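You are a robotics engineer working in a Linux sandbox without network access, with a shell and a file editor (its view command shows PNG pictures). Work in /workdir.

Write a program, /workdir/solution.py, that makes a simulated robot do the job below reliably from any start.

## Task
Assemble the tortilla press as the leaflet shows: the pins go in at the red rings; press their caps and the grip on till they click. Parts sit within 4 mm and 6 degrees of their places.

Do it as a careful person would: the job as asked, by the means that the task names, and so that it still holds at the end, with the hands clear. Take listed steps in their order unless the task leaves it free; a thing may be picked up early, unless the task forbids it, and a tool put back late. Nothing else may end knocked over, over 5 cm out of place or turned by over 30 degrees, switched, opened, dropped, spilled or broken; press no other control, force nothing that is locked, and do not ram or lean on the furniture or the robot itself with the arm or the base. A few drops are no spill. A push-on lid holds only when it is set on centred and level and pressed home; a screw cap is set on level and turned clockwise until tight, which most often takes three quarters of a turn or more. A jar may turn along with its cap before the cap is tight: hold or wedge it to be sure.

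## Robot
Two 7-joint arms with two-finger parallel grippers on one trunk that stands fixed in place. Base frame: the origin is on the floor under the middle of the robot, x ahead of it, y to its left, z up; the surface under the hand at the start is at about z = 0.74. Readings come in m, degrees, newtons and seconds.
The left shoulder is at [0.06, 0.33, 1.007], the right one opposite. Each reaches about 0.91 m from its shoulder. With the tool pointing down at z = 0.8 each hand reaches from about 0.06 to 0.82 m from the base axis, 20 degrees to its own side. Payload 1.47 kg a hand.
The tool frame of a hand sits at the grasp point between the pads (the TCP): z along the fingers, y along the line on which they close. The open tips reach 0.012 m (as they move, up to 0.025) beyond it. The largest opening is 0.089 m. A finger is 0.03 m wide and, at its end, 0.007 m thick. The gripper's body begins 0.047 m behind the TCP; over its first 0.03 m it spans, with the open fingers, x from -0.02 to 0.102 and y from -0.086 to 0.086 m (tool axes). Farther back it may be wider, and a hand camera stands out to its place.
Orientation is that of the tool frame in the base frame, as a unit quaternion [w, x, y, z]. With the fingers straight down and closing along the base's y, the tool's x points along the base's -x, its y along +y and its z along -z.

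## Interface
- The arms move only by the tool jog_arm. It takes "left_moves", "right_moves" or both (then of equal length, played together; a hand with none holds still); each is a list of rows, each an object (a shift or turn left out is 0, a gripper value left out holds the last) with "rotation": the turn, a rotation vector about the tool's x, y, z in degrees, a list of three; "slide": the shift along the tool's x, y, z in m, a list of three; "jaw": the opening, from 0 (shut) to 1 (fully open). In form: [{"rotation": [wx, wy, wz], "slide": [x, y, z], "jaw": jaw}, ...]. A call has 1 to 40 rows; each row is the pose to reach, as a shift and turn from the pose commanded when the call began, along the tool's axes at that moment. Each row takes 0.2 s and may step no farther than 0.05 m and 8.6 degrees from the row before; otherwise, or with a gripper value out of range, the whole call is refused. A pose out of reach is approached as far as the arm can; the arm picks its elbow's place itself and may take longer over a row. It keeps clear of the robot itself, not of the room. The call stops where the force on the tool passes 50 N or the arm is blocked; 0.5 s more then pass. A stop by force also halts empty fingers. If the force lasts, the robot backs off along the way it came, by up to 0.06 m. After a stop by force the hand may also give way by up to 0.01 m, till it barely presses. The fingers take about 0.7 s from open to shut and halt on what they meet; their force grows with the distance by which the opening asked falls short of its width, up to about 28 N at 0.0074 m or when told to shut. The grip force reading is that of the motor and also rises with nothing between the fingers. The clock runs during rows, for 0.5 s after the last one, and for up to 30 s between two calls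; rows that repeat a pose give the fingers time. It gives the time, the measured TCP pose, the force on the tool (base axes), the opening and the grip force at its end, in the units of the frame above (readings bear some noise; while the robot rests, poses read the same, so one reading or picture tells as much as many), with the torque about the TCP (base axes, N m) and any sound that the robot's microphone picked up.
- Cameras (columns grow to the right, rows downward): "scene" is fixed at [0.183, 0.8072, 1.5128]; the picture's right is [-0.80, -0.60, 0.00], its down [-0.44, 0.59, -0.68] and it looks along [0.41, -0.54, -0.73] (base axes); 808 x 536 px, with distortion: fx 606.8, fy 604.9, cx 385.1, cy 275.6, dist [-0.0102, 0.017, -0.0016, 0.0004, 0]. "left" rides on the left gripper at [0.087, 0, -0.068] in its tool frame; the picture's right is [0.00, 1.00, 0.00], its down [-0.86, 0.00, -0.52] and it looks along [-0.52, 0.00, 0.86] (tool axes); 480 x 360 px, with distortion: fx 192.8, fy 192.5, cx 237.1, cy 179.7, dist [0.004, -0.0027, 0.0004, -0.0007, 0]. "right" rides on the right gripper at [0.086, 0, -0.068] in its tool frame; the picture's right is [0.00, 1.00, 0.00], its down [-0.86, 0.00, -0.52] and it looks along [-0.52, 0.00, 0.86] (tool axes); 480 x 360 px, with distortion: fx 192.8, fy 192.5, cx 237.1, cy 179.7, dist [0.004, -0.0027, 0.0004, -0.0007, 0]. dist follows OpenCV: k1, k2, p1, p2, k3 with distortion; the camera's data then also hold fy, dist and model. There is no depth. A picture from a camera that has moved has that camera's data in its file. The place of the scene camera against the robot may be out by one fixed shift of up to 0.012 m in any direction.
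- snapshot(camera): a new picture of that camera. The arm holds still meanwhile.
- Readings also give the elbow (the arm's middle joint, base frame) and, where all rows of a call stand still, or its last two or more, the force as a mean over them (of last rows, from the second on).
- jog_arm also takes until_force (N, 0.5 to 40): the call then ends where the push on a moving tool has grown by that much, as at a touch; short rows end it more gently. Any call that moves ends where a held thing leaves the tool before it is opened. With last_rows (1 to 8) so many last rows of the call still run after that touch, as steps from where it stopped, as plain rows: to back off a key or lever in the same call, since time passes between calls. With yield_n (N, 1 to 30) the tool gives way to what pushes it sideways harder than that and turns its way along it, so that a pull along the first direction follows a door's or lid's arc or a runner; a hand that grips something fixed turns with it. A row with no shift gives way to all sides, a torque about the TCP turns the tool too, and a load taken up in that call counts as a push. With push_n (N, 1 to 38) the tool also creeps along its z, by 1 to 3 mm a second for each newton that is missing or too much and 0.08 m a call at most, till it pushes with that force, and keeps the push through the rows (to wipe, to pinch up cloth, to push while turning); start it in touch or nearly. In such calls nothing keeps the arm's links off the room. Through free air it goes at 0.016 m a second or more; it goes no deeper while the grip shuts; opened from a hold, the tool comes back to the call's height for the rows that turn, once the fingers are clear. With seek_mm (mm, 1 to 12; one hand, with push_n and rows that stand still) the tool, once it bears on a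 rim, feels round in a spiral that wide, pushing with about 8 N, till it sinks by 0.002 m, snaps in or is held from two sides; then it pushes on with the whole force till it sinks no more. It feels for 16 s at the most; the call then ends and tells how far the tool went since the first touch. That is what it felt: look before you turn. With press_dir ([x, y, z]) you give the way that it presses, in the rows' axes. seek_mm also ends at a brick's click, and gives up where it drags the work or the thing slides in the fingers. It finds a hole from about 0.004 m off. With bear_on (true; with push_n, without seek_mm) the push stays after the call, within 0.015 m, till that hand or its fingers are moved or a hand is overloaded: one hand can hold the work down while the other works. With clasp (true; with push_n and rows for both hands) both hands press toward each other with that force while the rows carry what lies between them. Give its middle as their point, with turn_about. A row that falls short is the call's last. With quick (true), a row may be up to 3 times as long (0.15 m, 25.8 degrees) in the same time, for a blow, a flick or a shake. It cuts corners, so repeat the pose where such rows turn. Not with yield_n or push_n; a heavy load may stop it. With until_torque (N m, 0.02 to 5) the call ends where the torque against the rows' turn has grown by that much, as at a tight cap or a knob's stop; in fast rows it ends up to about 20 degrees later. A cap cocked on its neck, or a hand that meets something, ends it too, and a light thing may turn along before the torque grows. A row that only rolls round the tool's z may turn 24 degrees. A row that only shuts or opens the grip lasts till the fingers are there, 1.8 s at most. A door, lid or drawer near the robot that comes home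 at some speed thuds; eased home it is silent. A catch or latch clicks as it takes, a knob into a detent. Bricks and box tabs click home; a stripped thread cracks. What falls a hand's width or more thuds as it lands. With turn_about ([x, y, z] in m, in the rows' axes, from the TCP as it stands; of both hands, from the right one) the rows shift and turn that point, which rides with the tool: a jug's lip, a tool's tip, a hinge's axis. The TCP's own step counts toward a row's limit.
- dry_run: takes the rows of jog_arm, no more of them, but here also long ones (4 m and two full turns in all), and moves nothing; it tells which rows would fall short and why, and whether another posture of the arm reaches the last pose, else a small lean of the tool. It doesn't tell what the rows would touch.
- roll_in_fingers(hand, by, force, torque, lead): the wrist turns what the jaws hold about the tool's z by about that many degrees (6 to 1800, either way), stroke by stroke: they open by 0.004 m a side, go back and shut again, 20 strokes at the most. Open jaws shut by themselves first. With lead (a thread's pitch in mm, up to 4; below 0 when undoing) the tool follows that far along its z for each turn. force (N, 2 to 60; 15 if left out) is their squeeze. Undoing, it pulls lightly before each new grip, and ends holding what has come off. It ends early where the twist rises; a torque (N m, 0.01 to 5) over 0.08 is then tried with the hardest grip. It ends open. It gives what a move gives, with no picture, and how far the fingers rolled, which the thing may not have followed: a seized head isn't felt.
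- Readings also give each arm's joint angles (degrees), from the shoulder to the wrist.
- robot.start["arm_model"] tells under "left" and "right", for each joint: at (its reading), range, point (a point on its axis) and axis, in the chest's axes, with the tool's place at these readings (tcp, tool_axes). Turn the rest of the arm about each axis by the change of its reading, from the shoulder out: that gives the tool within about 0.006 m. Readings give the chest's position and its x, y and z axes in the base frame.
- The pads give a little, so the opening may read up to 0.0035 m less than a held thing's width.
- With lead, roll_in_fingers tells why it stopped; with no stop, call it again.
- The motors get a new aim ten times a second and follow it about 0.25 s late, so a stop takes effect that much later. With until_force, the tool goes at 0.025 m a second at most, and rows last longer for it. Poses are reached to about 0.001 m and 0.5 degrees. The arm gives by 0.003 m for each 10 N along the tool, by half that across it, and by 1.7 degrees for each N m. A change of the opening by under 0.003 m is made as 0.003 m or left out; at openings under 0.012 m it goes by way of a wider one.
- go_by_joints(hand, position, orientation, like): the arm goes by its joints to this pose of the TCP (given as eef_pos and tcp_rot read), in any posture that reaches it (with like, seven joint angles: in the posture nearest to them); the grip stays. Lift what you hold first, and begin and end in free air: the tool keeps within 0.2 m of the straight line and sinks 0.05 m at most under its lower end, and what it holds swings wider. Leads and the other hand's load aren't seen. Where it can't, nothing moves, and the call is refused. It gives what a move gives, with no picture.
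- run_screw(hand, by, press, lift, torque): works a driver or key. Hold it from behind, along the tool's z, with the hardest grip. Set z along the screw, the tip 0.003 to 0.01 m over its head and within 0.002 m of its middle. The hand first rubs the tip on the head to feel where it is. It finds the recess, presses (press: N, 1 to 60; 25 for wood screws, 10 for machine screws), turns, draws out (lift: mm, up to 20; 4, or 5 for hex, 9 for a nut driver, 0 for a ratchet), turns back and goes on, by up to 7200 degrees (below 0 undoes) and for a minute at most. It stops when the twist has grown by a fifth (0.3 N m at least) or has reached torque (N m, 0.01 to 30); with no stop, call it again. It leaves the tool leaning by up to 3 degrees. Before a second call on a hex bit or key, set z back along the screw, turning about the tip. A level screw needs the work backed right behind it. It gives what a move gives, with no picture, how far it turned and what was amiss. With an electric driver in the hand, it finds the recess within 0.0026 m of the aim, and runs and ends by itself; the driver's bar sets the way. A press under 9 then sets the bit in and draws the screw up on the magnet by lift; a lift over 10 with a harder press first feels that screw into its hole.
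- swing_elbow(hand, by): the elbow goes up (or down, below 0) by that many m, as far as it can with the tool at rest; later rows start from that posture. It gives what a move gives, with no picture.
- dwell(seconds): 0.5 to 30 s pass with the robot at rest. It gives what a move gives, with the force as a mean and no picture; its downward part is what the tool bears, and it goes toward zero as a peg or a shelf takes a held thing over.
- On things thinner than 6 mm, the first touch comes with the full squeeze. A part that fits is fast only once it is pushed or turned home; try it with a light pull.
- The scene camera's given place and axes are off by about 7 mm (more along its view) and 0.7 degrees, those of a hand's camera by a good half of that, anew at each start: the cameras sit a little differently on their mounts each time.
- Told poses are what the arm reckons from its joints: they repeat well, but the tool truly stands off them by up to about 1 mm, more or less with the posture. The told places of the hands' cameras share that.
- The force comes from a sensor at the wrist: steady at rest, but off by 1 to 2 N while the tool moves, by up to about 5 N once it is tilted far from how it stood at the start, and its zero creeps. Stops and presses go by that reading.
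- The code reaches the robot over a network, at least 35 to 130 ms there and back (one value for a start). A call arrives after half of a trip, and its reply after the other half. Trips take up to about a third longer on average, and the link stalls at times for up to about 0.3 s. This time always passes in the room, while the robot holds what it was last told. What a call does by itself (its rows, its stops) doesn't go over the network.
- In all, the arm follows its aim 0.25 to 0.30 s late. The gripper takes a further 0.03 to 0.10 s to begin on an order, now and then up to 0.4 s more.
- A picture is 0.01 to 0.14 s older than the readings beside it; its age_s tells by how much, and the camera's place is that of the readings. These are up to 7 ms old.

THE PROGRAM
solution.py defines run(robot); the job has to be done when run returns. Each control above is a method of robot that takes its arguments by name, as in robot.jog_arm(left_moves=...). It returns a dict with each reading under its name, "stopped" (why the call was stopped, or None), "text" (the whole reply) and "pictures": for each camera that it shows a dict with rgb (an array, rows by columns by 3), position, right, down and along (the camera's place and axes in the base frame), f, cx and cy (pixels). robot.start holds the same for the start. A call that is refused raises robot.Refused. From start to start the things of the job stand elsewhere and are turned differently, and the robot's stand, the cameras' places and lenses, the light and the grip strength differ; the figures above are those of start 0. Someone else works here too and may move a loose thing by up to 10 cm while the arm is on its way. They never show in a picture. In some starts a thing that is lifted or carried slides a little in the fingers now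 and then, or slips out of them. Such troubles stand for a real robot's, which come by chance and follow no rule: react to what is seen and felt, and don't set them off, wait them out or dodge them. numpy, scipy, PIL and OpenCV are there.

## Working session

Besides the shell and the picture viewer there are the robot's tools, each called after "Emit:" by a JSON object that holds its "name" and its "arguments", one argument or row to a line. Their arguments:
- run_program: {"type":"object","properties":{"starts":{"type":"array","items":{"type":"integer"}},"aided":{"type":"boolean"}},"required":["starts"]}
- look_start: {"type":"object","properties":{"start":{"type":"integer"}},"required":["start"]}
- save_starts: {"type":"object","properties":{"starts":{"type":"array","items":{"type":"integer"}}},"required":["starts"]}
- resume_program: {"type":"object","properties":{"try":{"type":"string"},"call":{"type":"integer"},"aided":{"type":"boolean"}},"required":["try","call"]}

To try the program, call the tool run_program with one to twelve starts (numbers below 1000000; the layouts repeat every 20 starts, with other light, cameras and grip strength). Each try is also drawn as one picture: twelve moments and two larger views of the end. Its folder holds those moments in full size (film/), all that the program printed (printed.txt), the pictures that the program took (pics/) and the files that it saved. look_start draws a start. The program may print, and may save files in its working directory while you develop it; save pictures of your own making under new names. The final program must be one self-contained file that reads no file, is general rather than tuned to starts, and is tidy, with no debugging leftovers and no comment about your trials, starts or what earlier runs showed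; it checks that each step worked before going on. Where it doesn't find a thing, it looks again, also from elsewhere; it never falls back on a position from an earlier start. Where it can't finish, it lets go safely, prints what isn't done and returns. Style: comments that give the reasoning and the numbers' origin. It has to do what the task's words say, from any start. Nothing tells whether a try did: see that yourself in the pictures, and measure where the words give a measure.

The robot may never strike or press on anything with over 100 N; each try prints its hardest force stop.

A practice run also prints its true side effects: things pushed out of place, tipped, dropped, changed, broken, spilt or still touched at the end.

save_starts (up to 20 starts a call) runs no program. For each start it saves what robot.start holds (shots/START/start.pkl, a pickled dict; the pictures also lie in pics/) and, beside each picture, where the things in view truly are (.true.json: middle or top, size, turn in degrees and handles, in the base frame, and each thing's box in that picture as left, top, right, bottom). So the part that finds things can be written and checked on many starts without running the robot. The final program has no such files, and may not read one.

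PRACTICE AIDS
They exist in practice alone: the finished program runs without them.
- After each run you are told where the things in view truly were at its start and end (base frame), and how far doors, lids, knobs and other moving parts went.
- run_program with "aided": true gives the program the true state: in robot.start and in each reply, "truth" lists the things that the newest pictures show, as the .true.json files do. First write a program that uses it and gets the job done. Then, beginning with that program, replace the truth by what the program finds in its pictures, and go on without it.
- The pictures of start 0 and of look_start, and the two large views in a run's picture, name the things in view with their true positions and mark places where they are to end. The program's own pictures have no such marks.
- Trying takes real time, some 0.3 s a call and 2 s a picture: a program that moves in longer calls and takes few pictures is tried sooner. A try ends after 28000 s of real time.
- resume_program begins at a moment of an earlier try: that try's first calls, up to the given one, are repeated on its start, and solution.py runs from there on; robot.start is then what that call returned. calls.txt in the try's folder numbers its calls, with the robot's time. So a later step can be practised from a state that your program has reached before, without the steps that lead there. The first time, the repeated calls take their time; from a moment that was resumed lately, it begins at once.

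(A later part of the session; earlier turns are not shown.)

```bash
cd /workdir && cat src/g_handler.py
```

```text
# ---------------------------------------------------------------------------------------- handling

# The force reading is off by up to 2 N in motion, and the base starts to slide at 4 to 7 N.
TOUCH, BUMP = 4.0, 10.0


class Handler:
    """Looks, moves and handles parts, and keeps the world up to date with all of it."""

    def __init__(self, robot):
        self.robot, self.arms, self.world = robot, Arms(robot), World()
        self.planner = Planner(self.world, self.arms)
        self.cameras = {hand: Camera() for hand in SIDE}
        self.latest = {hand: self.view_of(hand, robot.start) for hand in SIDE}
        self.busy = set()  # hands that must stay where they are while the other one moves

    def held(self, hand):
        return next((part for part in self.world.parts if part.hand == hand), None)

    def body(self, hand):
        return hand_shape(self.arms.opening[hand]), self.arms.tool[hand]

    def view_of(self, hand, reply):
        return View(reply["pictures"][hand], self.cameras[hand], self.arms.opening[hand], self.body(OTHER[hand]))

    def look(self, hand):
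        view = self.latest[hand] = self.view_of(hand, self.robot.snapshot(camera=hand))
        self.arms.tool[hand] = view.tool
        self.track()
        return view

    def track(self):
        """Carry the held parts along with the hands, and notice when the jaws have closed on nothing."""
        for hand in SIDE:
            part = self.held(hand)
            if part:
                self.world.put(part, self.arms.tool[hand] @ inv(part.grasp))
                if self.arms.opening[hand] < part.width - 6 * MM:
                    part.hand = None
                    if part is not self.world.base:
                        part.pose = None
                    raise Setback(f"the {part.name} slipped out of the fingers")

    def feel(self, hand, waypoints, force, opening=None, pace=0.02):
        """Move until the force has grown by so much. Returns whether the move was cut short."""
        stopped = self.arms.follow(hand, waypoints, opening, pace, until_force=force)
        self.track()
        return stopped is not None

    def creep(self, hand, waypoints, opening=None):
        """Move among the things, where nothing should be touched."""
        if self.feel(hand, waypoints, BUMP, opening):
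            raise Setback(f"the {hand} hand met something on its way")

    def clearance(self, hand, tool, opening):
        """The least gap that the hand and its load would have at a pose."""
        part = self.held(hand)
        obstacles = self.world.obstacles(part) + [self.body(OTHER[hand])]
        least = gap(hand_shape(opening), tool, obstacles)
        return min(least, gap(part.shape, tool @ inv(part.grasp), obstacles)) if part else least

    def aloft(self, hand, tool):
        """A pose raised until the hand and its load are at the cruising height."""
        part, corners = self.held(hand), hand_shape(self.arms.opening[hand]).corners
        if part:
            corners = np.vstack([corners, carry(inv(part.grasp), part.shape.corners)])
        return shifted(tool, UP * max(0, CRUISE - carry(tool, corners)[:, 2].min()))

    def route(self, hand, goal, opening, onward):
        """A clear way at the cruising height to above the goal: direct, higher, or nearer the robot."""
        start, top = self.arms.tool[hand], self.aloft(hand, goal)
        least = min(0.015, *(self.clearance(hand, end, opening) - MM for end in (start, top)))
        back = unit(((0.06, 0.33 * SIDE[hand], 0) - (start + top)[:3, 3] / 2) * (1, 1, 0))
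        for inward, upward in ((0, 0), (0.05, 0.02), (0.1, 0.05), (0.18, 0.08)):
            detour = inward * back + upward * UP
            path = [self.aloft(hand, pose) for pose in
                    self.arms.arc(hand, shifted(start, detour), shifted(top, detour))] + [top]
            if (all(self.clearance(hand, pose, opening) > least for pose in path)
                    and self.arms.reaches(hand, path + [goal, *onward])):
                return path
        return None

    def travel(self, hand, goal, opening=None, onward=()):
        """Go up, across and down to a pose from which the `onward` ones are in reach."""
        if OTHER[hand] not in self.busy:
            self.park(OTHER[hand])
        self.fly(hand, goal, opening, onward)

    def fly(self, hand, goal, opening=None, onward=()):
        distance, angle = apart(self.arms.tool[hand], goal)
        if distance > 0.03 or angle > 15:
            self.straight(hand, self.aloft(hand, self.arms.tool[hand]))
            widest = max(self.arms.opening[hand], opening or 0)
            path = self.route(hand, goal, widest, onward)
            if path is None:
                self.arms.raise_elbow(hand)
                path = self.route(hand, goal, widest, onward)
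            if path is None:
                self.arms.failed[hand] += list(onward) or [goal]
                raise Setback(f"the {hand} arm finds no way to where it is needed")
            stopped = self.arms.follow(hand, path, opening)
            self.track()
            if stopped:
                raise Setback(f"the {hand} arm was stopped on its way")
        self.straight(hand, goal, opening)

    def straight(self, hand, goal, opening=None):
        distance, angle = apart(self.arms.tool[hand], goal)
        if distance > 2 * MM or angle > 1 or (opening is not None and abs(opening - self.arms.opening[hand]) > 4 * MM):
            self.creep(hand, [goal], opening)

    def park(self, hand):
        """Take an empty hand out of the way, to its own side, with its last joint in mid-range."""
        spot = tool_at((0.4, 0.52 * SIDE[hand], 1.0), 130 * SIDE[hand])
        if not self.held(hand) and apart(self.arms.tool[hand], spot)[0] > 0.02:
            self.fly(hand, spot)
            self.arms.reset_posture(hand)

    def observe(self, points, distance, ray=None):
        """Picture some points from about that far, if possible along `ray`, with a free hand."""
        hands = [hand for hand in SIDE if hand not in self.busy and not self.held(hand)]
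        leans = [(0, 0)] + [size * frame(yaw=way)[:2, 0] for size in (20, 40) for way in range(0, 360, 45)]
        turns = np.array([tool_at((0, 0, 0), spin, lean) for spin in range(0, 360, 30) for lean in leans])
        # The points may come in mid-picture, or 20 degrees above or below it.
        aims = carry(TOLD_MOUNT, distance * unit(np.array([(0, -0.36, 1), (0, 0, 1), (0, 0.36, 1)])))
        tools = np.vstack([shifted(turns, points.mean(0) - turns[:, :3, :3] @ aim) for aim in aims])
        rays = unit(points.mean(0) - (tools @ TOLD_MOUNT)[:, :3, 3])
        costs = np.zeros((len(hands), len(tools))) + (0 if ray is None else 8 * (1 - rays @ unit(ray)))
        for table, hand in zip(costs, hands):
            table += self.planner.effort(hand, tools) + norm(tools[:, :3, 3] - self.arms.tool[hand][:3, 3], axis=1)
            table += np.abs(posture(hand, tools)[1] - self.arms.roll[hand]) / 400
            if OTHER[hand] not in hands:
                table += crowding(hand, tools, self.arms.tool[OTHER[hand]])

        def outlook(side, k):
            hand = hands[side]
            fixed = [] if OTHER[hand] in hands else [self.body(OTHER[hand])]
            if gap(hand_shape(OPEN), tools[k], self.world.obstacles() + fixed) < 0.025:
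                return np.inf, None
            shown = self.latest[hand].moved(tools[k], fixed).shows(points, self.world.things()).mean()
            return 3 * (1 - shown), (hand, tools[k])

        choice = cheapest(costs, outlook)[1]
        if choice is None:
            raise Setback("there is no place to look from")
        self.travel(*choice, OPEN)
        return self.look(choice[0])

    def inspect(self, part, ray=None):
        """A picture that a part fills well, of the sides that face upward."""
        points = carry(part.pose, part.shape.points[part.shape.rank < 120 / len(part.shape.rank)])
        size = norm(part.shape.high - part.shape.low)
        return self.observe(points + 3 * MM * UP, 0.14 + 0.35 * size, ray)

    def sweep(self):
        """Picture the bench from three sides with each free hand, from 0.28 m above it."""
        views = []
        for hand, stops in (("left", ((0.62, 0.38, 90), (0.60, 0.30, 180), (0.58, 0.25, 270))),
                            ("right", ((0.62, -0.1, -90), (0.64, -0.1, -180), (0.58, -0.03, -270)))):
            for x, y, spin in stops if hand not in self.busy and not self.held(hand) else ():
                tools = [tool_at((x - back, y, 0.95), spin) for back in (0, 0.05, 0.1, 0.15)]
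                tool = next((t for t in tools if gap(hand_shape(OPEN), t, self.world.room) > 0.02), tools[-1])
                with contextlib.suppress(Setback):  # a view that cannot be had is left out
                    self.travel(hand, tool, OPEN)
                    views.append(self.look(hand))
        return views

    def survey(self):
        """Learn the cameras' offsets and colours, the room, and where the parts lie."""
        world, views = self.world, list(self.latest.values())
        for view in views:
            learn_wood([view])
        world.map_room(views)
        views += self.sweep()
        for camera in self.cameras.values():
            calibrate_on_fingers([view for view in views if view.camera is camera])
            learn_wood([view for view in views if view.camera is camera])
        world.map_room(views)
        # Until the cameras are calibrated their views disagree, so each part is first fitted in one.
        calibrate_on_parts([part for part in world.parts[:4] if world.search(part, views, 1)], views)
        for part in world.parts:
            world.recognise(part, views)
        calibrate_on_parts([part for part in world.parts[:6] if part.pose is not None], views)
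        world.find_rest(views)

    def locate(self, part):
        """Look for a part round its last place, from two sides, and then all over the bench."""
        views, ray = [], -UP
        if part.last_place is not None:
            around = rod([(10, 200)], 12, axis=2) + (*part.last_place, BENCH)
            for _ in range(2):
                views.append(self.observe(around, 0.27, ray))
                if self.world.recognise(part, views):
                    return
                ray = unit(views[-1].eye - around.mean(0)) * (1, 1, 0) - UP
        if not self.world.search(part, views + self.sweep()):
            raise Setback(f"the {part.name} is not to be found")

    def find_mouth(self, part):
        """Look at the ends of a cap or the grip from low down, until one of them shows the bore."""
        views = []
        for turn in (0, 180, 90, 180):
            part.pose = part.pose @ frame(yaw=turn)
            views.append(self.inspect(part, -part.pose[:3, 0] - 0.7 * UP))
            fit, pose = self.world.best_fit(part, [part.pose], views)
            if fit < CONVINCING and len(views) == 1:
                raise Setback(f"the {part.name} is not where it was")
            if fit > CONVINCING:
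                part.pose = pose
                shade = bore_shade(part, pose, views[-1], self.world.things(part))
                if shade and shade[0] > 0.25:
                    part.mouth_known = True
                    return
        raise Setback(f"the bore of the {part.name} is not to be seen")

    def pick(self, part, hand, grasp, width):
        """Hover over a part, measure it afresh, and take it."""
        planned = part.pose
        self.travel(hand, planned @ grasp @ HOVER, width + SPARE, [planned @ grasp])
        known = part.mouth_known
        if not self.world.recognise(part, [self.look(hand)]):
            self.locate(part)
            raise Setback(f"the {part.name} was not where it had been")
        distance, angle = apart(planned, part.pose)
        if distance > 0.008 or angle > 12 or known != part.mouth_known:
            raise Setback(f"the {part.name} has moved")
        self.creep(hand, [part.pose @ grasp @ HOVER, part.pose @ grasp])
        self.arms.set_jaw(hand, 0)
        # The reading may be up to 3.5 mm under the width.
        if not -5 * MM < self.arms.opening[hand] - width < 2.5 * MM:
            self.let_go(hand, width)
            raise Setback(f"the fingers missed the {part.name}")
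        # The pads centre and square the part; only what lies in their plane stays as it was.
        slip = untwist(inv(grasp) @ inv(part.pose) @ self.arms.tool[hand]) * (1, 0, 1, 0, 1, 0)
        part.hand, part.grasp, part.width, part.origin = hand, grasp @ twist(slip), width, part.pose
        self.track()

    def let_go(self, hand, width):
        part = self.held(hand)
        if part:
            part.hand = None
        self.arms.set_jaw(hand, max(width, self.arms.opening[hand]) + RELEASE)
        self.creep(hand, [self.arms.tool[hand] @ HOVER])

    def check_hold(self, part, view):
        """Measure how a part sits in the fingers: as it was taken, unless it has plainly slid."""
        tool = self.arms.tool[part.hand]
        told = 0.2 if view.camera is self.cameras[part.hand] else 1.5  # the two arms disagree a little
        firm, loose = (spread(part.pose, tool @ frame(z=0.015), (slide, told, slide), (told / 3, turn, told / 3))
                       for slide, turn in ((max(told, 0.8), 0.7), (8, 12)))
        fit, pose = self.world.refit(part, part.pose, [view], firm, loose)
        if fit > FAIR:
            part.pose, part.grasp = pose, inv(pose) @ tool

    def lay_down(self, part, pose):
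        hand = part.hand
        self.travel(hand, shifted(pose, 0.03 * UP) @ part.grasp, onward=[pose @ part.grasp])
        self.check_hold(part, self.look(hand))
        self.feel(hand, [shifted(pose, rise * UP) @ part.grasp for rise in (0.03, 0)], TOUCH)
        self.let_go(hand, part.width)
        part.pose = pose

    def fetch(self, part, goal):
        """Get a part into a hand, held so that it can go on to the goal. Returns its pose there."""
        for _ in range(3):
            if part.hand:
                plan = self.planner.transfer(part, part.pose, goal)[1]
                if plan:
                    return plan[3]
                self.lay_down(part, part.origin)
            if part.pose is None:
                self.locate(part)
            if not part.mouth_known:
                self.find_mouth(part)
            (hand, grasp, width, end), final = self.planner.first_leg(part, goal)
            self.pick(part, hand, grasp, width)
            if final:
                return end
            self.lay_down(part, end)
        raise Setback(f"the {part.name} cannot be taken the right way")
```

```bash
cd /workdir && cat src/h_job.py
```

```text
# --------------------------------------------------------------------------------------------- job

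ATTEMPTS = 3  # for each step
HARDEST_PUSH = 36.0  # push fits take up to 30 N
# Where a part is blocked although it looks lined up, it is tried this far to each side.
NUDGES = np.array([(0, 0), (1.5, 0), (-1.5, 0), (0, 1.5), (0, -1.5)]) * MM


class Assembly(Handler):
    """The leaflet's steps."""

    def __init__(self, robot):
        super().__init__(robot)
        world, base = self.world, self.world.base
        lever_home = frame(0, (LEVER_BORE[0] - LEVER_HOLE[0]) * MM, (PLATE_TOP + RIB_TOP) * MM)
        grip_home = frame(0, (LEVER_HALF + GRIP_HALF) * MM, LEVER_HOLE[1] * MM, yaw=-90)

        def hinge(name, pin, cap, bore):
            # The pin's head ends against the post with the red ring; the cap goes on its far end.
            home = frame((POST_OUTER + HEAD_HALF) * MM, bore[0] * MM, bore[1] * MM, yaw=180)
            butt = pin, carry(home, np.array([-HEAD_HALF * MM, 0, 0])), 10.5
            cap_home = home @ frame((PIN_END - CAP_DEPTH + CAP_HALF) * MM, yaw=180)
            # The tip meets the first post 99 mm short of home, the part between the posts at 75 mm
            # and the second post at 38 mm.
            return [Seat(f"{name} pin", pin, base, home, (118, 103, 60, 25, 0)),
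                    Seat(f"{name} pin's cap", cap, base, cap_home, (35, 18, 0), butt)]

        # The lid and the lever first halt just over the tall posts.
        self.seats = [Seat("lid", world.lid, base, frame(z=PLATE_TOP * MM), (92, 48, -1)),
                      *hinge("lid's", world.pins[0], world.caps[0], LID_BORE),
                      Seat("lever", world.lever, base, lever_home, (46, 6, -1)),
                      *hinge("lever's", world.pins[1], world.caps[1], LEVER_BORE),
                      Seat("grip", world.grip, world.lever, grip_home, (50, 34, 0),
                           (world.lever, np.array([0, -LEVER_HALF, LEVER_HOLE[1]]) * MM, 13))]
        self.base_lost = False
        # For each push fit, its two outer faces in the press frame, with x pointing inward.
        self.presses = {}
        for seat in self.seats:
            if seat.butt:
                anchor = lever_home if seat.anchor is world.lever else np.eye(4)
                butt = frame(*seat.butt[1], yaw=heading(-seat.home[:, 0]))
                self.presses[seat] = anchor @ np.array([seat.home @ frame(seat.part.shape.low[0]), butt])

    def measure_base(self, view):
        """Measure the base as this arm sees it: a little tilt takes up the error of the arm's told pose."""
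        world, base = self.world, self.world.base
        level = frame(*base.pose[:2, 3], BENCH, heading(base.pose[:, 0]))
        firm = spread(level, view.tool, (1.2,) * 3, (0.3,) * 3)
        fit, pose = world.refit(base, level, [view], firm, on_level(level))
        if fit > FAIR:
            world.put(base, pose)
        elif not world.search(base, [view]):
            self.base_lost = True
            raise Setback("the base is not where it was")

    def measure_seated(self, seat, view):
        """Measure a part that was left in its seat. Returns whether it is to be seen there."""
        guess = seat.target(max(0, seat.misfit()[0]) * seat.axial)
        if seat.axial:
            firm, loose = (spread(guess, guess, (along, 0.6, 0.6), (20, 0.7, 0.7)) for along in (2.5, 14))
        else:
            firm = spread(guess, guess, (2.5, 2.5, 0.5), (0.4, 0.2, 1.5))
            loose = spread(guess, guess, (6, 6, 6), (4, 4, 4))
        fit, pose = self.world.refit(seat.part, guess, [view], firm, loose)
        if fit > FAIR:
            self.world.put(seat.part, pose)
        return fit > FAIR

    def seat_of(self, part):
        return next(seat for seat in self.seats if seat.part is part)

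    def station_base(self, seat):
        """Slide the base by one of its posts, if the arms could not do the remaining steps where it is."""
        base, remaining = self.world.base, self.seats[self.seats.index(seat):]
        plan = self.planner.better_station([self.presses[s] for s in remaining if s.butt])
        if plan:
            hand, grasp, width, end = plan
            self.pick(base, hand, grasp, width)
            self.feel(hand, [end @ base.grasp], 20)
            self.let_go(hand, width)
            self.measure_base(self.inspect(base, -UP))

    def back_up(self, seat, hand, other_tool):
        """Set the shut fingertips of a hand against the far end of a push fit."""
        props = self.planner.props(seat)
        costs = self.planner.prop_costs(hand, props, other_tool)
        if not np.isfinite(costs.min()):
            raise Setback(f"the {hand} hand cannot back the {seat.name}")
        in_anchor = inv(seat.anchor.pose) @ props[0][costs.argmin()]

        def tool(short):
            return shifted(seat.anchor.pose @ in_anchor, short * seat.way)

        self.travel(hand, tool(0.025), 0, [tool(-0.005)])
        self.measure_base(self.look(hand))
        if apart(tool(0.025), self.arms.tool[hand])[0] > 0.012:
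            raise Setback("the base has moved")
        self.feel(hand, [tool(0.025), tool(0)], TOUCH, pace=0.004)
        self.busy.add(hand)

    def guide(self, seat, eye):
        """Move a held part along its way in, with a look through `eye` and a correction at each stop."""
        part, nudges = seat.part, iter(NUDGES)
        nudge = next(nudges)
        for _ in range(14):
            view = self.look(eye)
            self.measure_base(view)
            if seat.anchor is not self.world.base:
                self.measure_seated(self.seat_of(seat.anchor), view)
            self.check_hold(part, view)
            short, off, angle = seat.misfit()
            if off > 0.015 or angle > 20:
                raise Setback(f"the {seat.name} is far off its line")
            stop = next((stop for stop in seat.stops if stop < short - 3 * MM), seat.stops[-1])
            across = seat.target()[:3, 1:3] if seat.axial else seat.target()[:3, :2]
            poses = [shifted(seat.target(s), across @ nudge) @ part.grasp for s in (short, stop)]
            blocked = self.feel(part.hand, poses, TOUCH, pace=0.003)
            short = seat.misfit()[0]
            if short < self.engagement(seat) or (not blocked and stop == seat.stops[-1]):
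                return
            if blocked:
                nudge = next(nudges, None)
                if nudge is None:
                    break
                self.creep(part.hand, [shifted(self.arms.tool[part.hand], -5 * MM * seat.way)])
        raise Setback(f"the {seat.name} does not go in")

    def engagement(self, seat):
        """How far short of home a part may come to a stop and yet have found its way in."""
        return {"cap": 9, "grip": 22, "pin": 5}.get(seat.part.name, 3) * MM

    def press(self, seat):
        """Push a cap or the grip home against the other hand, a millimetre at a time, until it clicks."""
        arms, hand, way = self.arms, seat.part.hand, seat.way
        arms.clicked, lead = False, 0.0
        for _ in range(45):
            push = -(arms.force[hand] - self.zero) @ way
            if arms.clicked or push > HARDEST_PUSH:
                break
            # The backing arm gives by 2 mm for each 10 N; it makes up for that, so the base stays put.
            more = max(0, push) * 0.2 * MM - lead
            lead += more
            arms.shift_both({hand: 1.2 * MM * way, OTHER[hand]: -more * way})
            self.track()
        push = max(0, -(arms.force[hand] - self.zero) @ way)
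        arms.shift_both({hand: -push * 0.2 * MM * way, OTHER[hand]: (lead + 0.004) * way})
        self.track()

    def mount(self, seat):
        part = seat.part
        end = self.fetch(part, self.planner.goal_for(seat))
        hand, eye = part.hand, part.hand
        short, off, _ = seat.misfit()
        if off > 0.005 or short > seat.stops[0]:
            hover = shifted(end, -seat.stops[0] * seat.way)
            self.travel(hand, hover @ part.grasp, onward=[end @ part.grasp])
        self.busy = {hand}
        if seat.butt:
            self.back_up(seat, OTHER[hand], end @ part.grasp)
        elif not seat.axial:
            # A part this big hides the base from its own hand's camera, so the other one watches.
            self.check_hold(part, self.look(hand))
            self.observe(np.vstack([carry(p.pose, p.shape.corners) for p in (part, seat.anchor)]) + 3 * MM * UP, 0.3)
            eye = OTHER[hand]
        self.zero = self.arms.force[hand]
        self.guide(seat, eye)
        if seat.butt:
            self.press(seat)
        self.let_go(hand, part.width)
        self.world.mounted.append(part)
        if seat.butt:
            self.creep(OTHER[hand], [shifted(self.arms.tool[OTHER[hand]], 0.02 * seat.way)])
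        self.busy = set()

    def examine(self, seat):
        """Look whether a part sits in its place; if not, it counts as loose again."""
        part, view = seat.part, self.inspect(seat.part, -UP)
        self.measure_base(view)
        for earlier in self.seats[:self.seats.index(seat)]:
            if not earlier.axial:
                self.measure_seated(earlier, view)
        seen = self.measure_seated(seat, view)
        short, off, angle = seat.misfit()
        if not seen or short > self.tolerance(seat) or off > 0.0025 or angle > 4:
            self.world.mounted.remove(part)
            if not seen:
                part.pose = None
            raise Setback("it is not in its place")

    def tolerance(self, seat):
        return (8 if seat.part.name == "pin" else 3) * MM

    def recover(self, seat):
        """After a setback, draw both hands back from the press; a held part stays held."""
        for hand in SIDE:
            tool = self.arms.tool[hand]
            if hand == seat.part.hand:
                short, off, _ = seat.misfit()
                if off < 0.015 and short < seat.stops[0]:
                    self.feel(hand, [shifted(tool, (short - seat.stops[0]) * seat.way)], 20)
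            elif self.held(hand):
                self.let_go(hand, self.held(hand).width)
            elif self.clearance(hand, tool, self.arms.opening[hand]) < 0.008:
                self.feel(hand, [tool @ HOVER], 20)

    def complete(self, seat):
        self.arms.failed = {hand: [] for hand in SIDE}
        for attempt in range(ATTEMPTS):
            try:
                self.busy = set()
                if attempt:
                    self.recover(seat)
                if self.base_lost or self.world.base.pose is None:
                    self.locate(self.world.base)
                    self.base_lost = False
                if seat.part not in self.world.mounted:
                    if not seat.part.hand:
                        self.station_base(seat)
                    self.mount(seat)
                self.examine(seat)
                return True
            except Setback as setback:
                print(f"{seat.name}: {setback}")
        return False


def run(robot):
    job = Assembly(robot)
    job.survey()
    for seat in job.seats:
        if not job.complete(seat):
            break
```

```bash
cd /workdir && cat src/c_vision.py
```

```text
# ------------------------------------------------------------------------------------------ vision

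class Camera:
    """What has been learnt about one hand camera: its offset from the told place, and its colours."""

    def __init__(self):
        self.offset = np.eye(4)
        self.wood = np.zeros(3)


class View:
    """One picture, with the hands that were in the way when it was taken."""

    def __init__(self, picture, camera, opening, other_hand=None):
        self.camera = camera
        self.image = cv2.GaussianBlur(picture["rgb"].astype(np.float32), (0, 0), 0.6)
        axes = np.c_[picture["right"], picture["down"], picture["along"]]
        self.told = pose_of(picture["position"], Rotation.from_matrix(axes))
        self.tool = self.told @ inv(TOLD_MOUNT)
        self.focal = np.array([picture["f"], picture.get("fy", picture["f"])])
        self.centre = np.array([picture["cx"], picture["cy"]])
        self.distortion = picture.get("dist", (0,) * 5)
        self.hands = [(hand_shape(opening, False), self.tool)] + ([other_hand] if other_hand else [])
        self.height, self.width = self.image.shape[:2]

    @property
    def pose(self):
        return self.told @ self.camera.offset

    @property
    def eye(self):
        return self.pose[:3, 3]

    def moved(self, tool, other_hands):
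        """The same camera at another tool pose with the jaws open, to tell what it would show."""
        view = copy.copy(self)
        view.told, view.hands = tool @ TOLD_MOUNT, [(hand_shape(OPEN, False), tool)] + other_hands
        return view

    def pixels(self, points):
        local = carry(inv(self.pose), points)
        x, y = (np.clip(local[..., i] / np.maximum(local[..., 2], 1e-3), -2, 2) for i in (0, 1))
        k1, k2, p1, p2, k3 = self.distortion
        r2 = x * x + y * y
        radial = 1 + r2 * (k1 + r2 * (k2 + r2 * k3))
        return np.stack([x * radial + 2 * p1 * x * y + p2 * (r2 + 2 * x * x),
                         y * radial + p1 * (r2 + 2 * y * y) + 2 * p2 * x * y], -1) * self.focal + self.centre

    def shows(self, points, obstacles):
        """Which points are in the picture and not hidden; the gripper's body fills the last rows."""
        pixels = self.pixels(points)
        seen = ((pixels > 4) & (pixels < (self.width - 5, 0.89 * self.height))).all(-1)
        for (shape, pose), grown in [(h, 1.2 * MM) for h in self.hands] + [(o, 0) for o in obstacles]:
            if seen.any():
                back = inv(pose)
                seen[seen] = ~shape.hides(carry(back, self.eye), carry(back, points[seen]), grown)
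        return seen

    @cached_property
    def tints(self):
        """Log red/green, log green/blue and log green: a colour cast only adds a constant to them."""
        logs = np.log(self.image + 8)
        return np.dstack([logs[..., 0] - logs[..., 1], logs[..., 1] - logs[..., 2], logs[..., 1]])

    def likeness(self, colour, pixels):
        """How much the picture has the named colour at these pixels (0 to 1), against the bench's wood.

        The limits lie halfway between the values that the materials show under different lights.
        """
        red, yellow, bright = np.moveaxis(sample(self.tints, pixels) - self.camera.wood, -1, 0)
        grey = ramp(red + yellow, -0.1, -0.25)
        if colour == "wood":
            return ramp(np.abs(red), 0.12, 0.07) * ramp(np.abs(yellow), 0.14, 0.08) * ramp(bright, -0.9, -0.6)
        if colour == "tan":
            return ramp(yellow + 0.2 * np.maximum(bright, 0), 0.04, 0.1) * ramp(red - yellow, 0.1, 0.03)
        if colour == "brown":
            return ramp(red - yellow / 2, 0.08, 0.17) * ramp(red - 2 * yellow, 0.8, 0.6)
        if colour == "red":
            return ramp(red - 2 * yellow, 0.5, 0.8)
        if colour == "dark":
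            return np.maximum(grey * ramp(bright, 0.2, -0.05), ramp(bright, -0.7, -1) * ramp(red, 0.1, 0))
        if colour == "white":
            return grey * ramp(bright, 0.0, 0.15)
        return grey


def sample(image, pixels, interpolation=cv2.INTER_LINEAR):
    pixels = pixels.astype(np.float32)
    return cv2.remap(image, pixels[..., 0], pixels[..., 1], interpolation, borderMode=cv2.BORDER_REPLICATE)


def edge_profiles(view, points, tangents, reach, by_hue=None):
    """Scan across each model edge, `reach` pixels each way, in half pixels.

    Returns how far each edge moves in the picture per metre of its point, and along each scan the
    contrast (0 where there is no edge) and the exact offset of the edges in the picture.
    Edges marked `by_hue` ignore brightness: the highlight on a steel shaft outshines its outline.
    """
    pixels = view.pixels(points)
    along = unit(view.pixels(points + tangents * 1e-4) - pixels)
    across = np.c_[-along[:, 1], along[:, 0]]
    rates = ((view.pixels(points + 1e-5 * np.eye(3)[:, None]) - pixels) * across).sum(2).T / 1e-5
    steps = np.arange(-reach - 1, reach + 1.01, 0.5)
    line = pixels[:, None] + steps[:, None] * across[:, None]
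    profile = sum(sample(view.image, line + k * along[:, None], cv2.INTER_CUBIC) for k in (-1.3, 0, 1.3)) / 3
    if by_hue is not None:
        hue = 700 * profile[by_hue] / (profile[by_hue].sum(2, keepdims=True) + 30)
        profile[by_hue] = hue - hue.mean(2, keepdims=True)
    slope = norm(profile[:, 2:] - profile[:, :-2], axis=2)
    before, middle, after = slope[:, :-2], slope[:, 1:-1], slope[:, 2:]
    peak = (middle >= before) & (middle > after)
    exact = steps[2:-2] + peak * 0.25 * (before - after) / np.minimum(before - 2 * middle + after, -1e-6)
    return rates, peak * middle, exact


def nearest_edges(contrast, exact, reach):
    """Pick one edge from each scan: any clear one will do, so contrast counts little above 25."""
    merit = np.minimum(contrast, 25 + 0.1 * contrast) * np.exp(-(exact / reach) ** 2)
    best = np.arange(len(merit)), merit.argmax(1)
    return exact[best], contrast[best]


def visible_edges(view, shape, pose, obstacles):
    """Indices of the outline and crease points that the view shows, about 3 pixels apart or more."""
    eye = carry(inv(pose), view.eye)
    rays = eye - shape.points
    toward = unit(rays)
    a, b = (toward * shape.normal_a).sum(1), (toward * shape.normal_b).sum(1)
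    edge = ((a > 0) != (b > 0)) | (shape.sharp & (np.minimum(a, b) > 0.15))
    length = shape.lengths * norm(np.cross(toward, shape.tangents), axis=1) * view.focal[0] / norm(rays, axis=1)
    index = np.flatnonzero(edge & (shape.rank < length / 3))
    lifted = shape.points[index] + 1.5 * MM * toward[index]  # so that an edge does not hide itself
    return index[view.shows(carry(pose, lifted), [(shape, pose)] + obstacles)]


def scan_part(view, part, pose, index, reach):
    """The scans across a part's edges, with their rates by the part's pose and the camera's offset."""
    local = part.shape.points[index]
    points = carry(pose, local)
    steel = (part.shape.solid_of[index] == 1) & (part.kind.colour == "grey")
    rates, *scans = edge_profiles(view, points, part.shape.tangents[index] @ pose[:3, :3].T, reach, steel)
    in_part, in_camera = rates @ pose[:3, :3], rates @ view.pose[:3, :3]
    by_pose = np.c_[in_part, np.cross(local, in_part)]
    by_camera = -np.c_[in_camera, np.cross(carry(inv(view.pose), points), in_camera)]
    return scans, by_pose, by_camera


def in_place(offsets, contrast, reach):
    """1 for a clear edge just where the model has it, less for faint ones and for outliers."""
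    return ramp(contrast, 3, 13) / (1 + (offsets / (0.3 * reach)) ** 2) ** 2


def edge_equations(view, part, pose, index, reach):
    """Residuals, weights and rates for a least-squares step."""
    scans, by_pose, by_camera = scan_part(view, part, pose, index, reach)
    offsets, contrast = nearest_edges(*scans, reach)
    # Edges are good to 0.4 pixel, but the errors along one part are worth only some 60 independent ones.
    weights = in_place(offsets, contrast, reach) / 0.4 ** 2 * min(1, 60 / len(index))
    return offsets, weights, by_pose, by_camera


def spread(pose, about, millimetres, degrees):
    """A pose's likely errors along and round the axes of `about`, as six columns in its own axes."""
    relative = inv(pose) @ about
    turn, place = relative[:3, :3], relative[:3, 3]
    adjoint = np.block([[turn, np.cross(place, turn.T).T], [np.zeros((3, 3)), turn]])
    return adjoint * np.r_[np.multiply(millimetres, MM), np.radians(degrees)]


def on_level(pose):
    """The spread for a part that lies on something level: free to slide and turn, not to tip."""
    return spread(pose, frame(*pose[:3, 3]), (9, 9, 0.3), (0.1, 0.1, 7))


def vote_pose(part, pose, errors, view, obstacles):
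    """Try a grid over the three largest of the `errors`, and take the pose with most edges in place."""
    for scale in (1, 0.25):
        index = visible_edges(view, part.shape, pose, obstacles)
        if len(index) < 8:
            break
        index = index[::len(index) // 150 + 1]
        effect = scan_part(view, part, pose, index, 1)[1] @ errors * scale
        loosest = np.argsort(np.abs(effect).mean(0))[3:]
        grid = box(*[np.linspace(-1000, 1000, 13)] * 3)
        moves = grid @ effect[:, loosest].T
        reach = int(min(np.abs(moves).max(), 50)) + 2
        contrast = scan_part(view, part, pose, index, reach)[0][0]
        width = max(1.5, np.abs(effect[:, loosest]).mean() / 4)  # in half pixels; bridges the grid's steps
        votes = cv2.GaussianBlur(ramp(contrast, 5, 20).astype(np.float32), (0, 1), width) * 2.5 * width
        votes = np.minimum(votes, 1) ** 2
        slots = np.clip((2 * (moves + reach)).round().astype(int), 0, votes.shape[1] - 1)
        score = votes[np.arange(len(index)), slots].mean(1) - 0.01 * (grid ** 2).sum(1)
        pose = pose @ twist(errors[:, loosest] @ grid[score.argmax()] * scale)
    return pose


def fit_pose(part, start, errors, views, obstacles):
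    """Move the model from `start` until its edges lie on those in the views: vote, then Gauss-Newton."""
    prior = inv(errors @ errors.T)
    pose = vote_pose(part, start, errors, views[0], obstacles)
    for round_, reach in enumerate((3, 3, 2, 1.5, 1.5)):
        if round_ % 3 == 0:
            shown = [visible_edges(view, part.shape, pose, obstacles) for view in views]
        matrix, vector = prior.copy(), -prior @ untwist(inv(start) @ pose)
        for view, index in zip(views, shown):
            if len(index):
                offsets, weights, rates, _ = edge_equations(view, part, pose, index, reach)
                matrix += rates.T @ (rates * weights[:, None])
                vector += rates.T @ (weights * offsets)
        pose = pose @ twist(np.linalg.solve(matrix, vector))
    return pose


def agreement(part, pose, views, obstacles):
    """How well the views bear out a pose (0 to 1): edges in place, times colour in place.

    The long edges of a bar still fit when it has slid along itself, so the edges that fix x and
    those that fix y are counted apart, and the worse of the two has half the say.
    """
    hits, shares, colours = [], [], []
    for view in views:
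        index = visible_edges(view, part.shape, pose, obstacles)
        if len(index):
            scans, rates, _ = scan_part(view, part, pose, index, 3)
            hits.append(in_place(*nearest_edges(*scans, 3), 3))
            shares.append(unit(rates[:, :3])[:, :2] ** 2)
        inside = carry(pose, part.kind.inside)
        inside = inside[view.shows(inside, obstacles)]
        if len(inside):
            colours.append(view.likeness(part.kind.colour, view.pixels(inside)[None])[0])
    if not colours or sum(map(len, hits)) < 8:
        return 0.0
    hits, shares = np.concatenate(hits), np.vstack(shares)
    worse = ((hits @ shares + hits.mean()) / (shares.sum(0) + 1)).min()
    return float(np.sqrt(hits.mean() * worse) * ramp(np.concatenate(colours).mean(), 0.15, 0.6))


def bore_shade(part, pose, view, obstacles):
    """How much darker than its rim the middle of the end face is that the view shows (log ratio).

    Returns that and the sign of the end, +1 for the one that the pose takes for the mouth; or None.
    """
    half, diameter = part.kind.bore
    ray = unit(carry(inv(pose), view.eye))
    end = np.sign(ray[0])
    circle = rod([(0, 1)], 12)
    face = np.array([end * half * MM, 0, 0])
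    middle, rim = (carry(pose, face + circle * size) for size in (0.45 * diameter, diameter + 5))
    if abs(ray[0]) < 0.4 or view.shows(np.vstack([middle, rim]), obstacles).mean() < 0.8:
        return None
    grey = view.image.mean(2)
    inner, outer = (np.median(sample(grey, view.pixels(points)[None])) for points in (middle, rim))
    return float(np.log((outer + 4) / (inner + 4))), end


def calibrate_on_fingers(views):
    """Shift a camera until the outline of its own open fingers is where the pictures have it.

    The told place is several millimetres out. The fingers are black, so the brightest value of each
    pixel over all views gives them the best contrast.
    """
    view, camera = views[0], views[0].camera
    image, view.image = view.image, np.max([v.image for v in views], axis=0)
    x, y, tip = PAD_HALF_WIDTH, OPEN / MM / 2 - 0.1, 10.7  # the rounded tip looks 1.3 mm short
    back = y + PAD_THICKNESS
    lines = (((-x, y, tip - 3), (-x, y, tip - 33), 14, (0, -1, 0)),
             ((3 - x, y, tip), (x - 5, y, tip), 8, (0, -1, 0)),
             ((x, y + 2.5, tip), (x, back - 1.5, tip), 4, (0, 0, 1)),
             ((x, back, tip - 2), (x, back, tip - 11), 6, (0, 1, 0)))
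    rows = np.array([np.array([point * MM, unit(np.subtract(end, start)), outward]) * (1, k, 1)
                     for k in (1, -1) for start, end, count, outward in lines
                     for point in np.linspace(start, end, count)])
    points = carry(view.tool, rows[:, 0])
    tangents, outward = (rows[:, i] @ view.tool[:3, :3].T for i in (1, 2))
    pixels = view.pixels(points)
    across = unit(view.pixels(points + tangents * 1e-4) - pixels)[:, ::-1] * (-1, 1)
    across *= np.sign(((view.pixels(points + outward * 1e-4) - pixels) * across).sum(1))[:, None]
    # First a plain search over 16 mm each way, for dark inside the outline and bright outside.
    shifts = box(*[np.linspace(-16, 16, 27)] * 3)
    moved = view.pixels(points - shifts[:, None] @ view.pose[:3, :3].T)
    shade = cv2.GaussianBlur(np.log(view.image.mean(2) + 20), (0, 0), 1.2)
    step = np.clip(sample(shade, moved + 1.5 * across) - sample(shade, moved - 1.5 * across), -0.5, 0.5)
    camera.offset = camera.offset @ frame(*shifts[step.mean(1).argmax()])
    for reach in (3, 2, 1.5, 1.5):
        rates, *scans = edge_profiles(view, points, tangents, reach)
        offsets, contrast = nearest_edges(*scans, reach)
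        weights = (contrast > 12) / (1 + (offsets / (0.3 * reach)) ** 2)
        shift = np.linalg.lstsq(-rates @ view.pose[:3, :3] * weights[:, None], offsets * weights, rcond=None)
        camera.offset = camera.offset @ frame(*shift[0])
    view.image = image


def calibrate_on_parts(parts, views):
    """Fit the cameras' offsets and the parts' poses to all the views at once.

    The fingers have fixed where each camera sees its TCP, to under a millimetre; what is left is
    mainly a turn about that point, which the task puts at some tenths of a degree.
    """
    cameras = list({id(view.camera): view.camera for view in views}.values())
    starts = [part.pose for part in parts] + [camera.offset for camera in cameras]
    spreads = [on_level(part.pose) for part in parts]
    spreads += [spread(TOLD_MOUNT, np.eye(4), (0.3,) * 3, (0.5,) * 3) for _ in cameras]
    priors = [inv(errors @ errors.T) for errors in spreads]
    poses = list(starts)
    for reach in (7, 6, 5, 4, 3, 3, 2, 2, 1.5):
        matrix, vector = np.zeros((6 * len(poses),) * 2), np.zeros(6 * len(poses))
        for k, (start, pose, prior) in enumerate(zip(starts, poses, priors)):
            matrix[6 * k:6 * k + 6, 6 * k:6 * k + 6] = prior
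            vector[6 * k:6 * k + 6] = -prior @ untwist(inv(start) @ pose)
        for view, (k, part) in itertools.product(views, enumerate(parts)):
            index = visible_edges(view, part.shape, part.pose, [(p.shape, p.pose) for p in parts if p != part])
            if len(index):
                offsets, weights, *rates = edge_equations(view, part, part.pose, index, reach)
                c = len(parts) + cameras.index(view.camera)
                slots, rates = np.r_[6 * k:6 * k + 6, 6 * c:6 * c + 6], np.hstack(rates)
                matrix[np.ix_(slots, slots)] += rates.T @ (rates * weights[:, None])
                vector[slots] += rates.T @ (weights * offsets)
        poses = [pose @ twist(step) for pose, step in zip(poses, np.linalg.solve(matrix, vector).reshape(-1, 6))]
        for part, pose in zip(parts, poses):
            part.pose = pose
        for camera, pose in zip(cameras, poses[len(parts):]):
            camera.offset = pose


# A plan of all that the arms can reach, for the search: rows run along x, columns along y.
CELL = 2.5 * MM
PLAN = np.dstack(np.meshgrid(np.arange(0.25, 1.05, CELL), np.arange(-0.55, 0.8, CELL), indexing="ij"))


def cell_of(points):
    return (points[..., :2] - PLAN[0, 0]) / CELL


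def read_plan(layer, points):
    cells = np.clip(cell_of(points).round().astype(int), 0, np.subtract(PLAN.shape[:2], 1))
    return layer[cells[..., 0], cells[..., 1]]


def plan_view(views, colour, heights, covers=()):
    """The views' likeness to a colour (or with None their tints), laid on a surface of given heights.

    Hands and the (shape, pose) `covers` are left out. Near, steep views count most. Returns the
    mean and where there is one.
    """
    points = np.dstack([PLAN, np.broadcast_to(heights, PLAN.shape[:2])])
    total = weight = 0
    for view in views:
        valid = np.zeros((view.height, view.width), np.uint8)
        valid[2:int(0.89 * view.height), 2:-2] = 1
        for shape, pose in view.hands + list(covers):
            for solid in shape.solids:
                corners = carry(pose, solid)
                if carry(inv(view.pose), corners)[:, 2].min() > 0.01:
                    cv2.fillConvexPoly(valid, cv2.convexHull(view.pixels(corners).astype(np.int32)), 0)
        valid = cv2.erode(valid, np.ones((5, 5), np.uint8))
        pixels = view.pixels(points)
        share = sample(valid, pixels, cv2.INTER_NEAREST) / norm(points - view.eye, axis=2) ** 3
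        layer = view.likeness(colour, pixels) if colour else sample(view.tints, pixels)
        total = total + share[..., None] * np.atleast_3d(layer)
        weight = weight + share
    return np.squeeze(total / np.maximum(weight, 1e-9)[..., None]).astype(np.float32), weight > 0


def learn_wood(views):
    """Take the bench's colour in one camera: the median of the warm tints that cover most of it."""
    tints, seen = plan_view(views, None, BENCH)
    tints = tints[seen & (PLAN[..., 0] > 0.4) & (PLAN[..., 0] < 0.8)]
    warm = (tints[:, 0] > 0.08) & (tints[:, 0] < 0.35) & (tints[:, 1] > 0.15) & (tints[:, 1] < 0.5)
    views[0].camera.wood = np.median(tints[warm & (tints[:, 2] > 4)], axis=0).astype(np.float32)


def outline_matches(layer, rectangles, allowed, count):
    """The best (score, cell, yaw) for an outline: the colour inside it, less that in a band round it."""
    corners = [box((x0, x1), (y0, y1), (0,)) for x0, x1, y0, y1 in rectangles]
    radius = norm(np.vstack(corners), axis=1).max()
    half = int(radius / CELL) + 6
    best, best_yaw = np.full(layer.shape, -1, np.float32), np.zeros(layer.shape)
    for yaw in np.arange(0, 360, 4 if radius > 0.05 else 10):
        inner = np.zeros((2 * half + 1,) * 2, np.uint8)
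        for rectangle in corners:
            cells = carry(frame(yaw=yaw), rectangle)[:, 1::-1] / CELL + half
            cv2.fillConvexPoly(inner, cv2.convexHull((16 * cells).astype(np.int32)), 1, shift=4)
        band = cv2.dilate(inner, np.ones((9, 9), np.uint8)) - inner
        score = cv2.filter2D(layer, -1, (inner / inner.sum() - band / band.sum()).astype(np.float32))
        best_yaw[score > best] = yaw
        best = np.maximum(best, score)
    best[~allowed] = -1
    matches = []
    for _ in range(count):
        cell = np.unravel_index(best.argmax(), best.shape)
        if best[cell] > 0.15:
            matches.append((best[cell], cell, best_yaw[cell]))
        best[norm(PLAN - PLAN[cell], axis=2) < max(0.02, radius / 4)] = -1
    return matches
```

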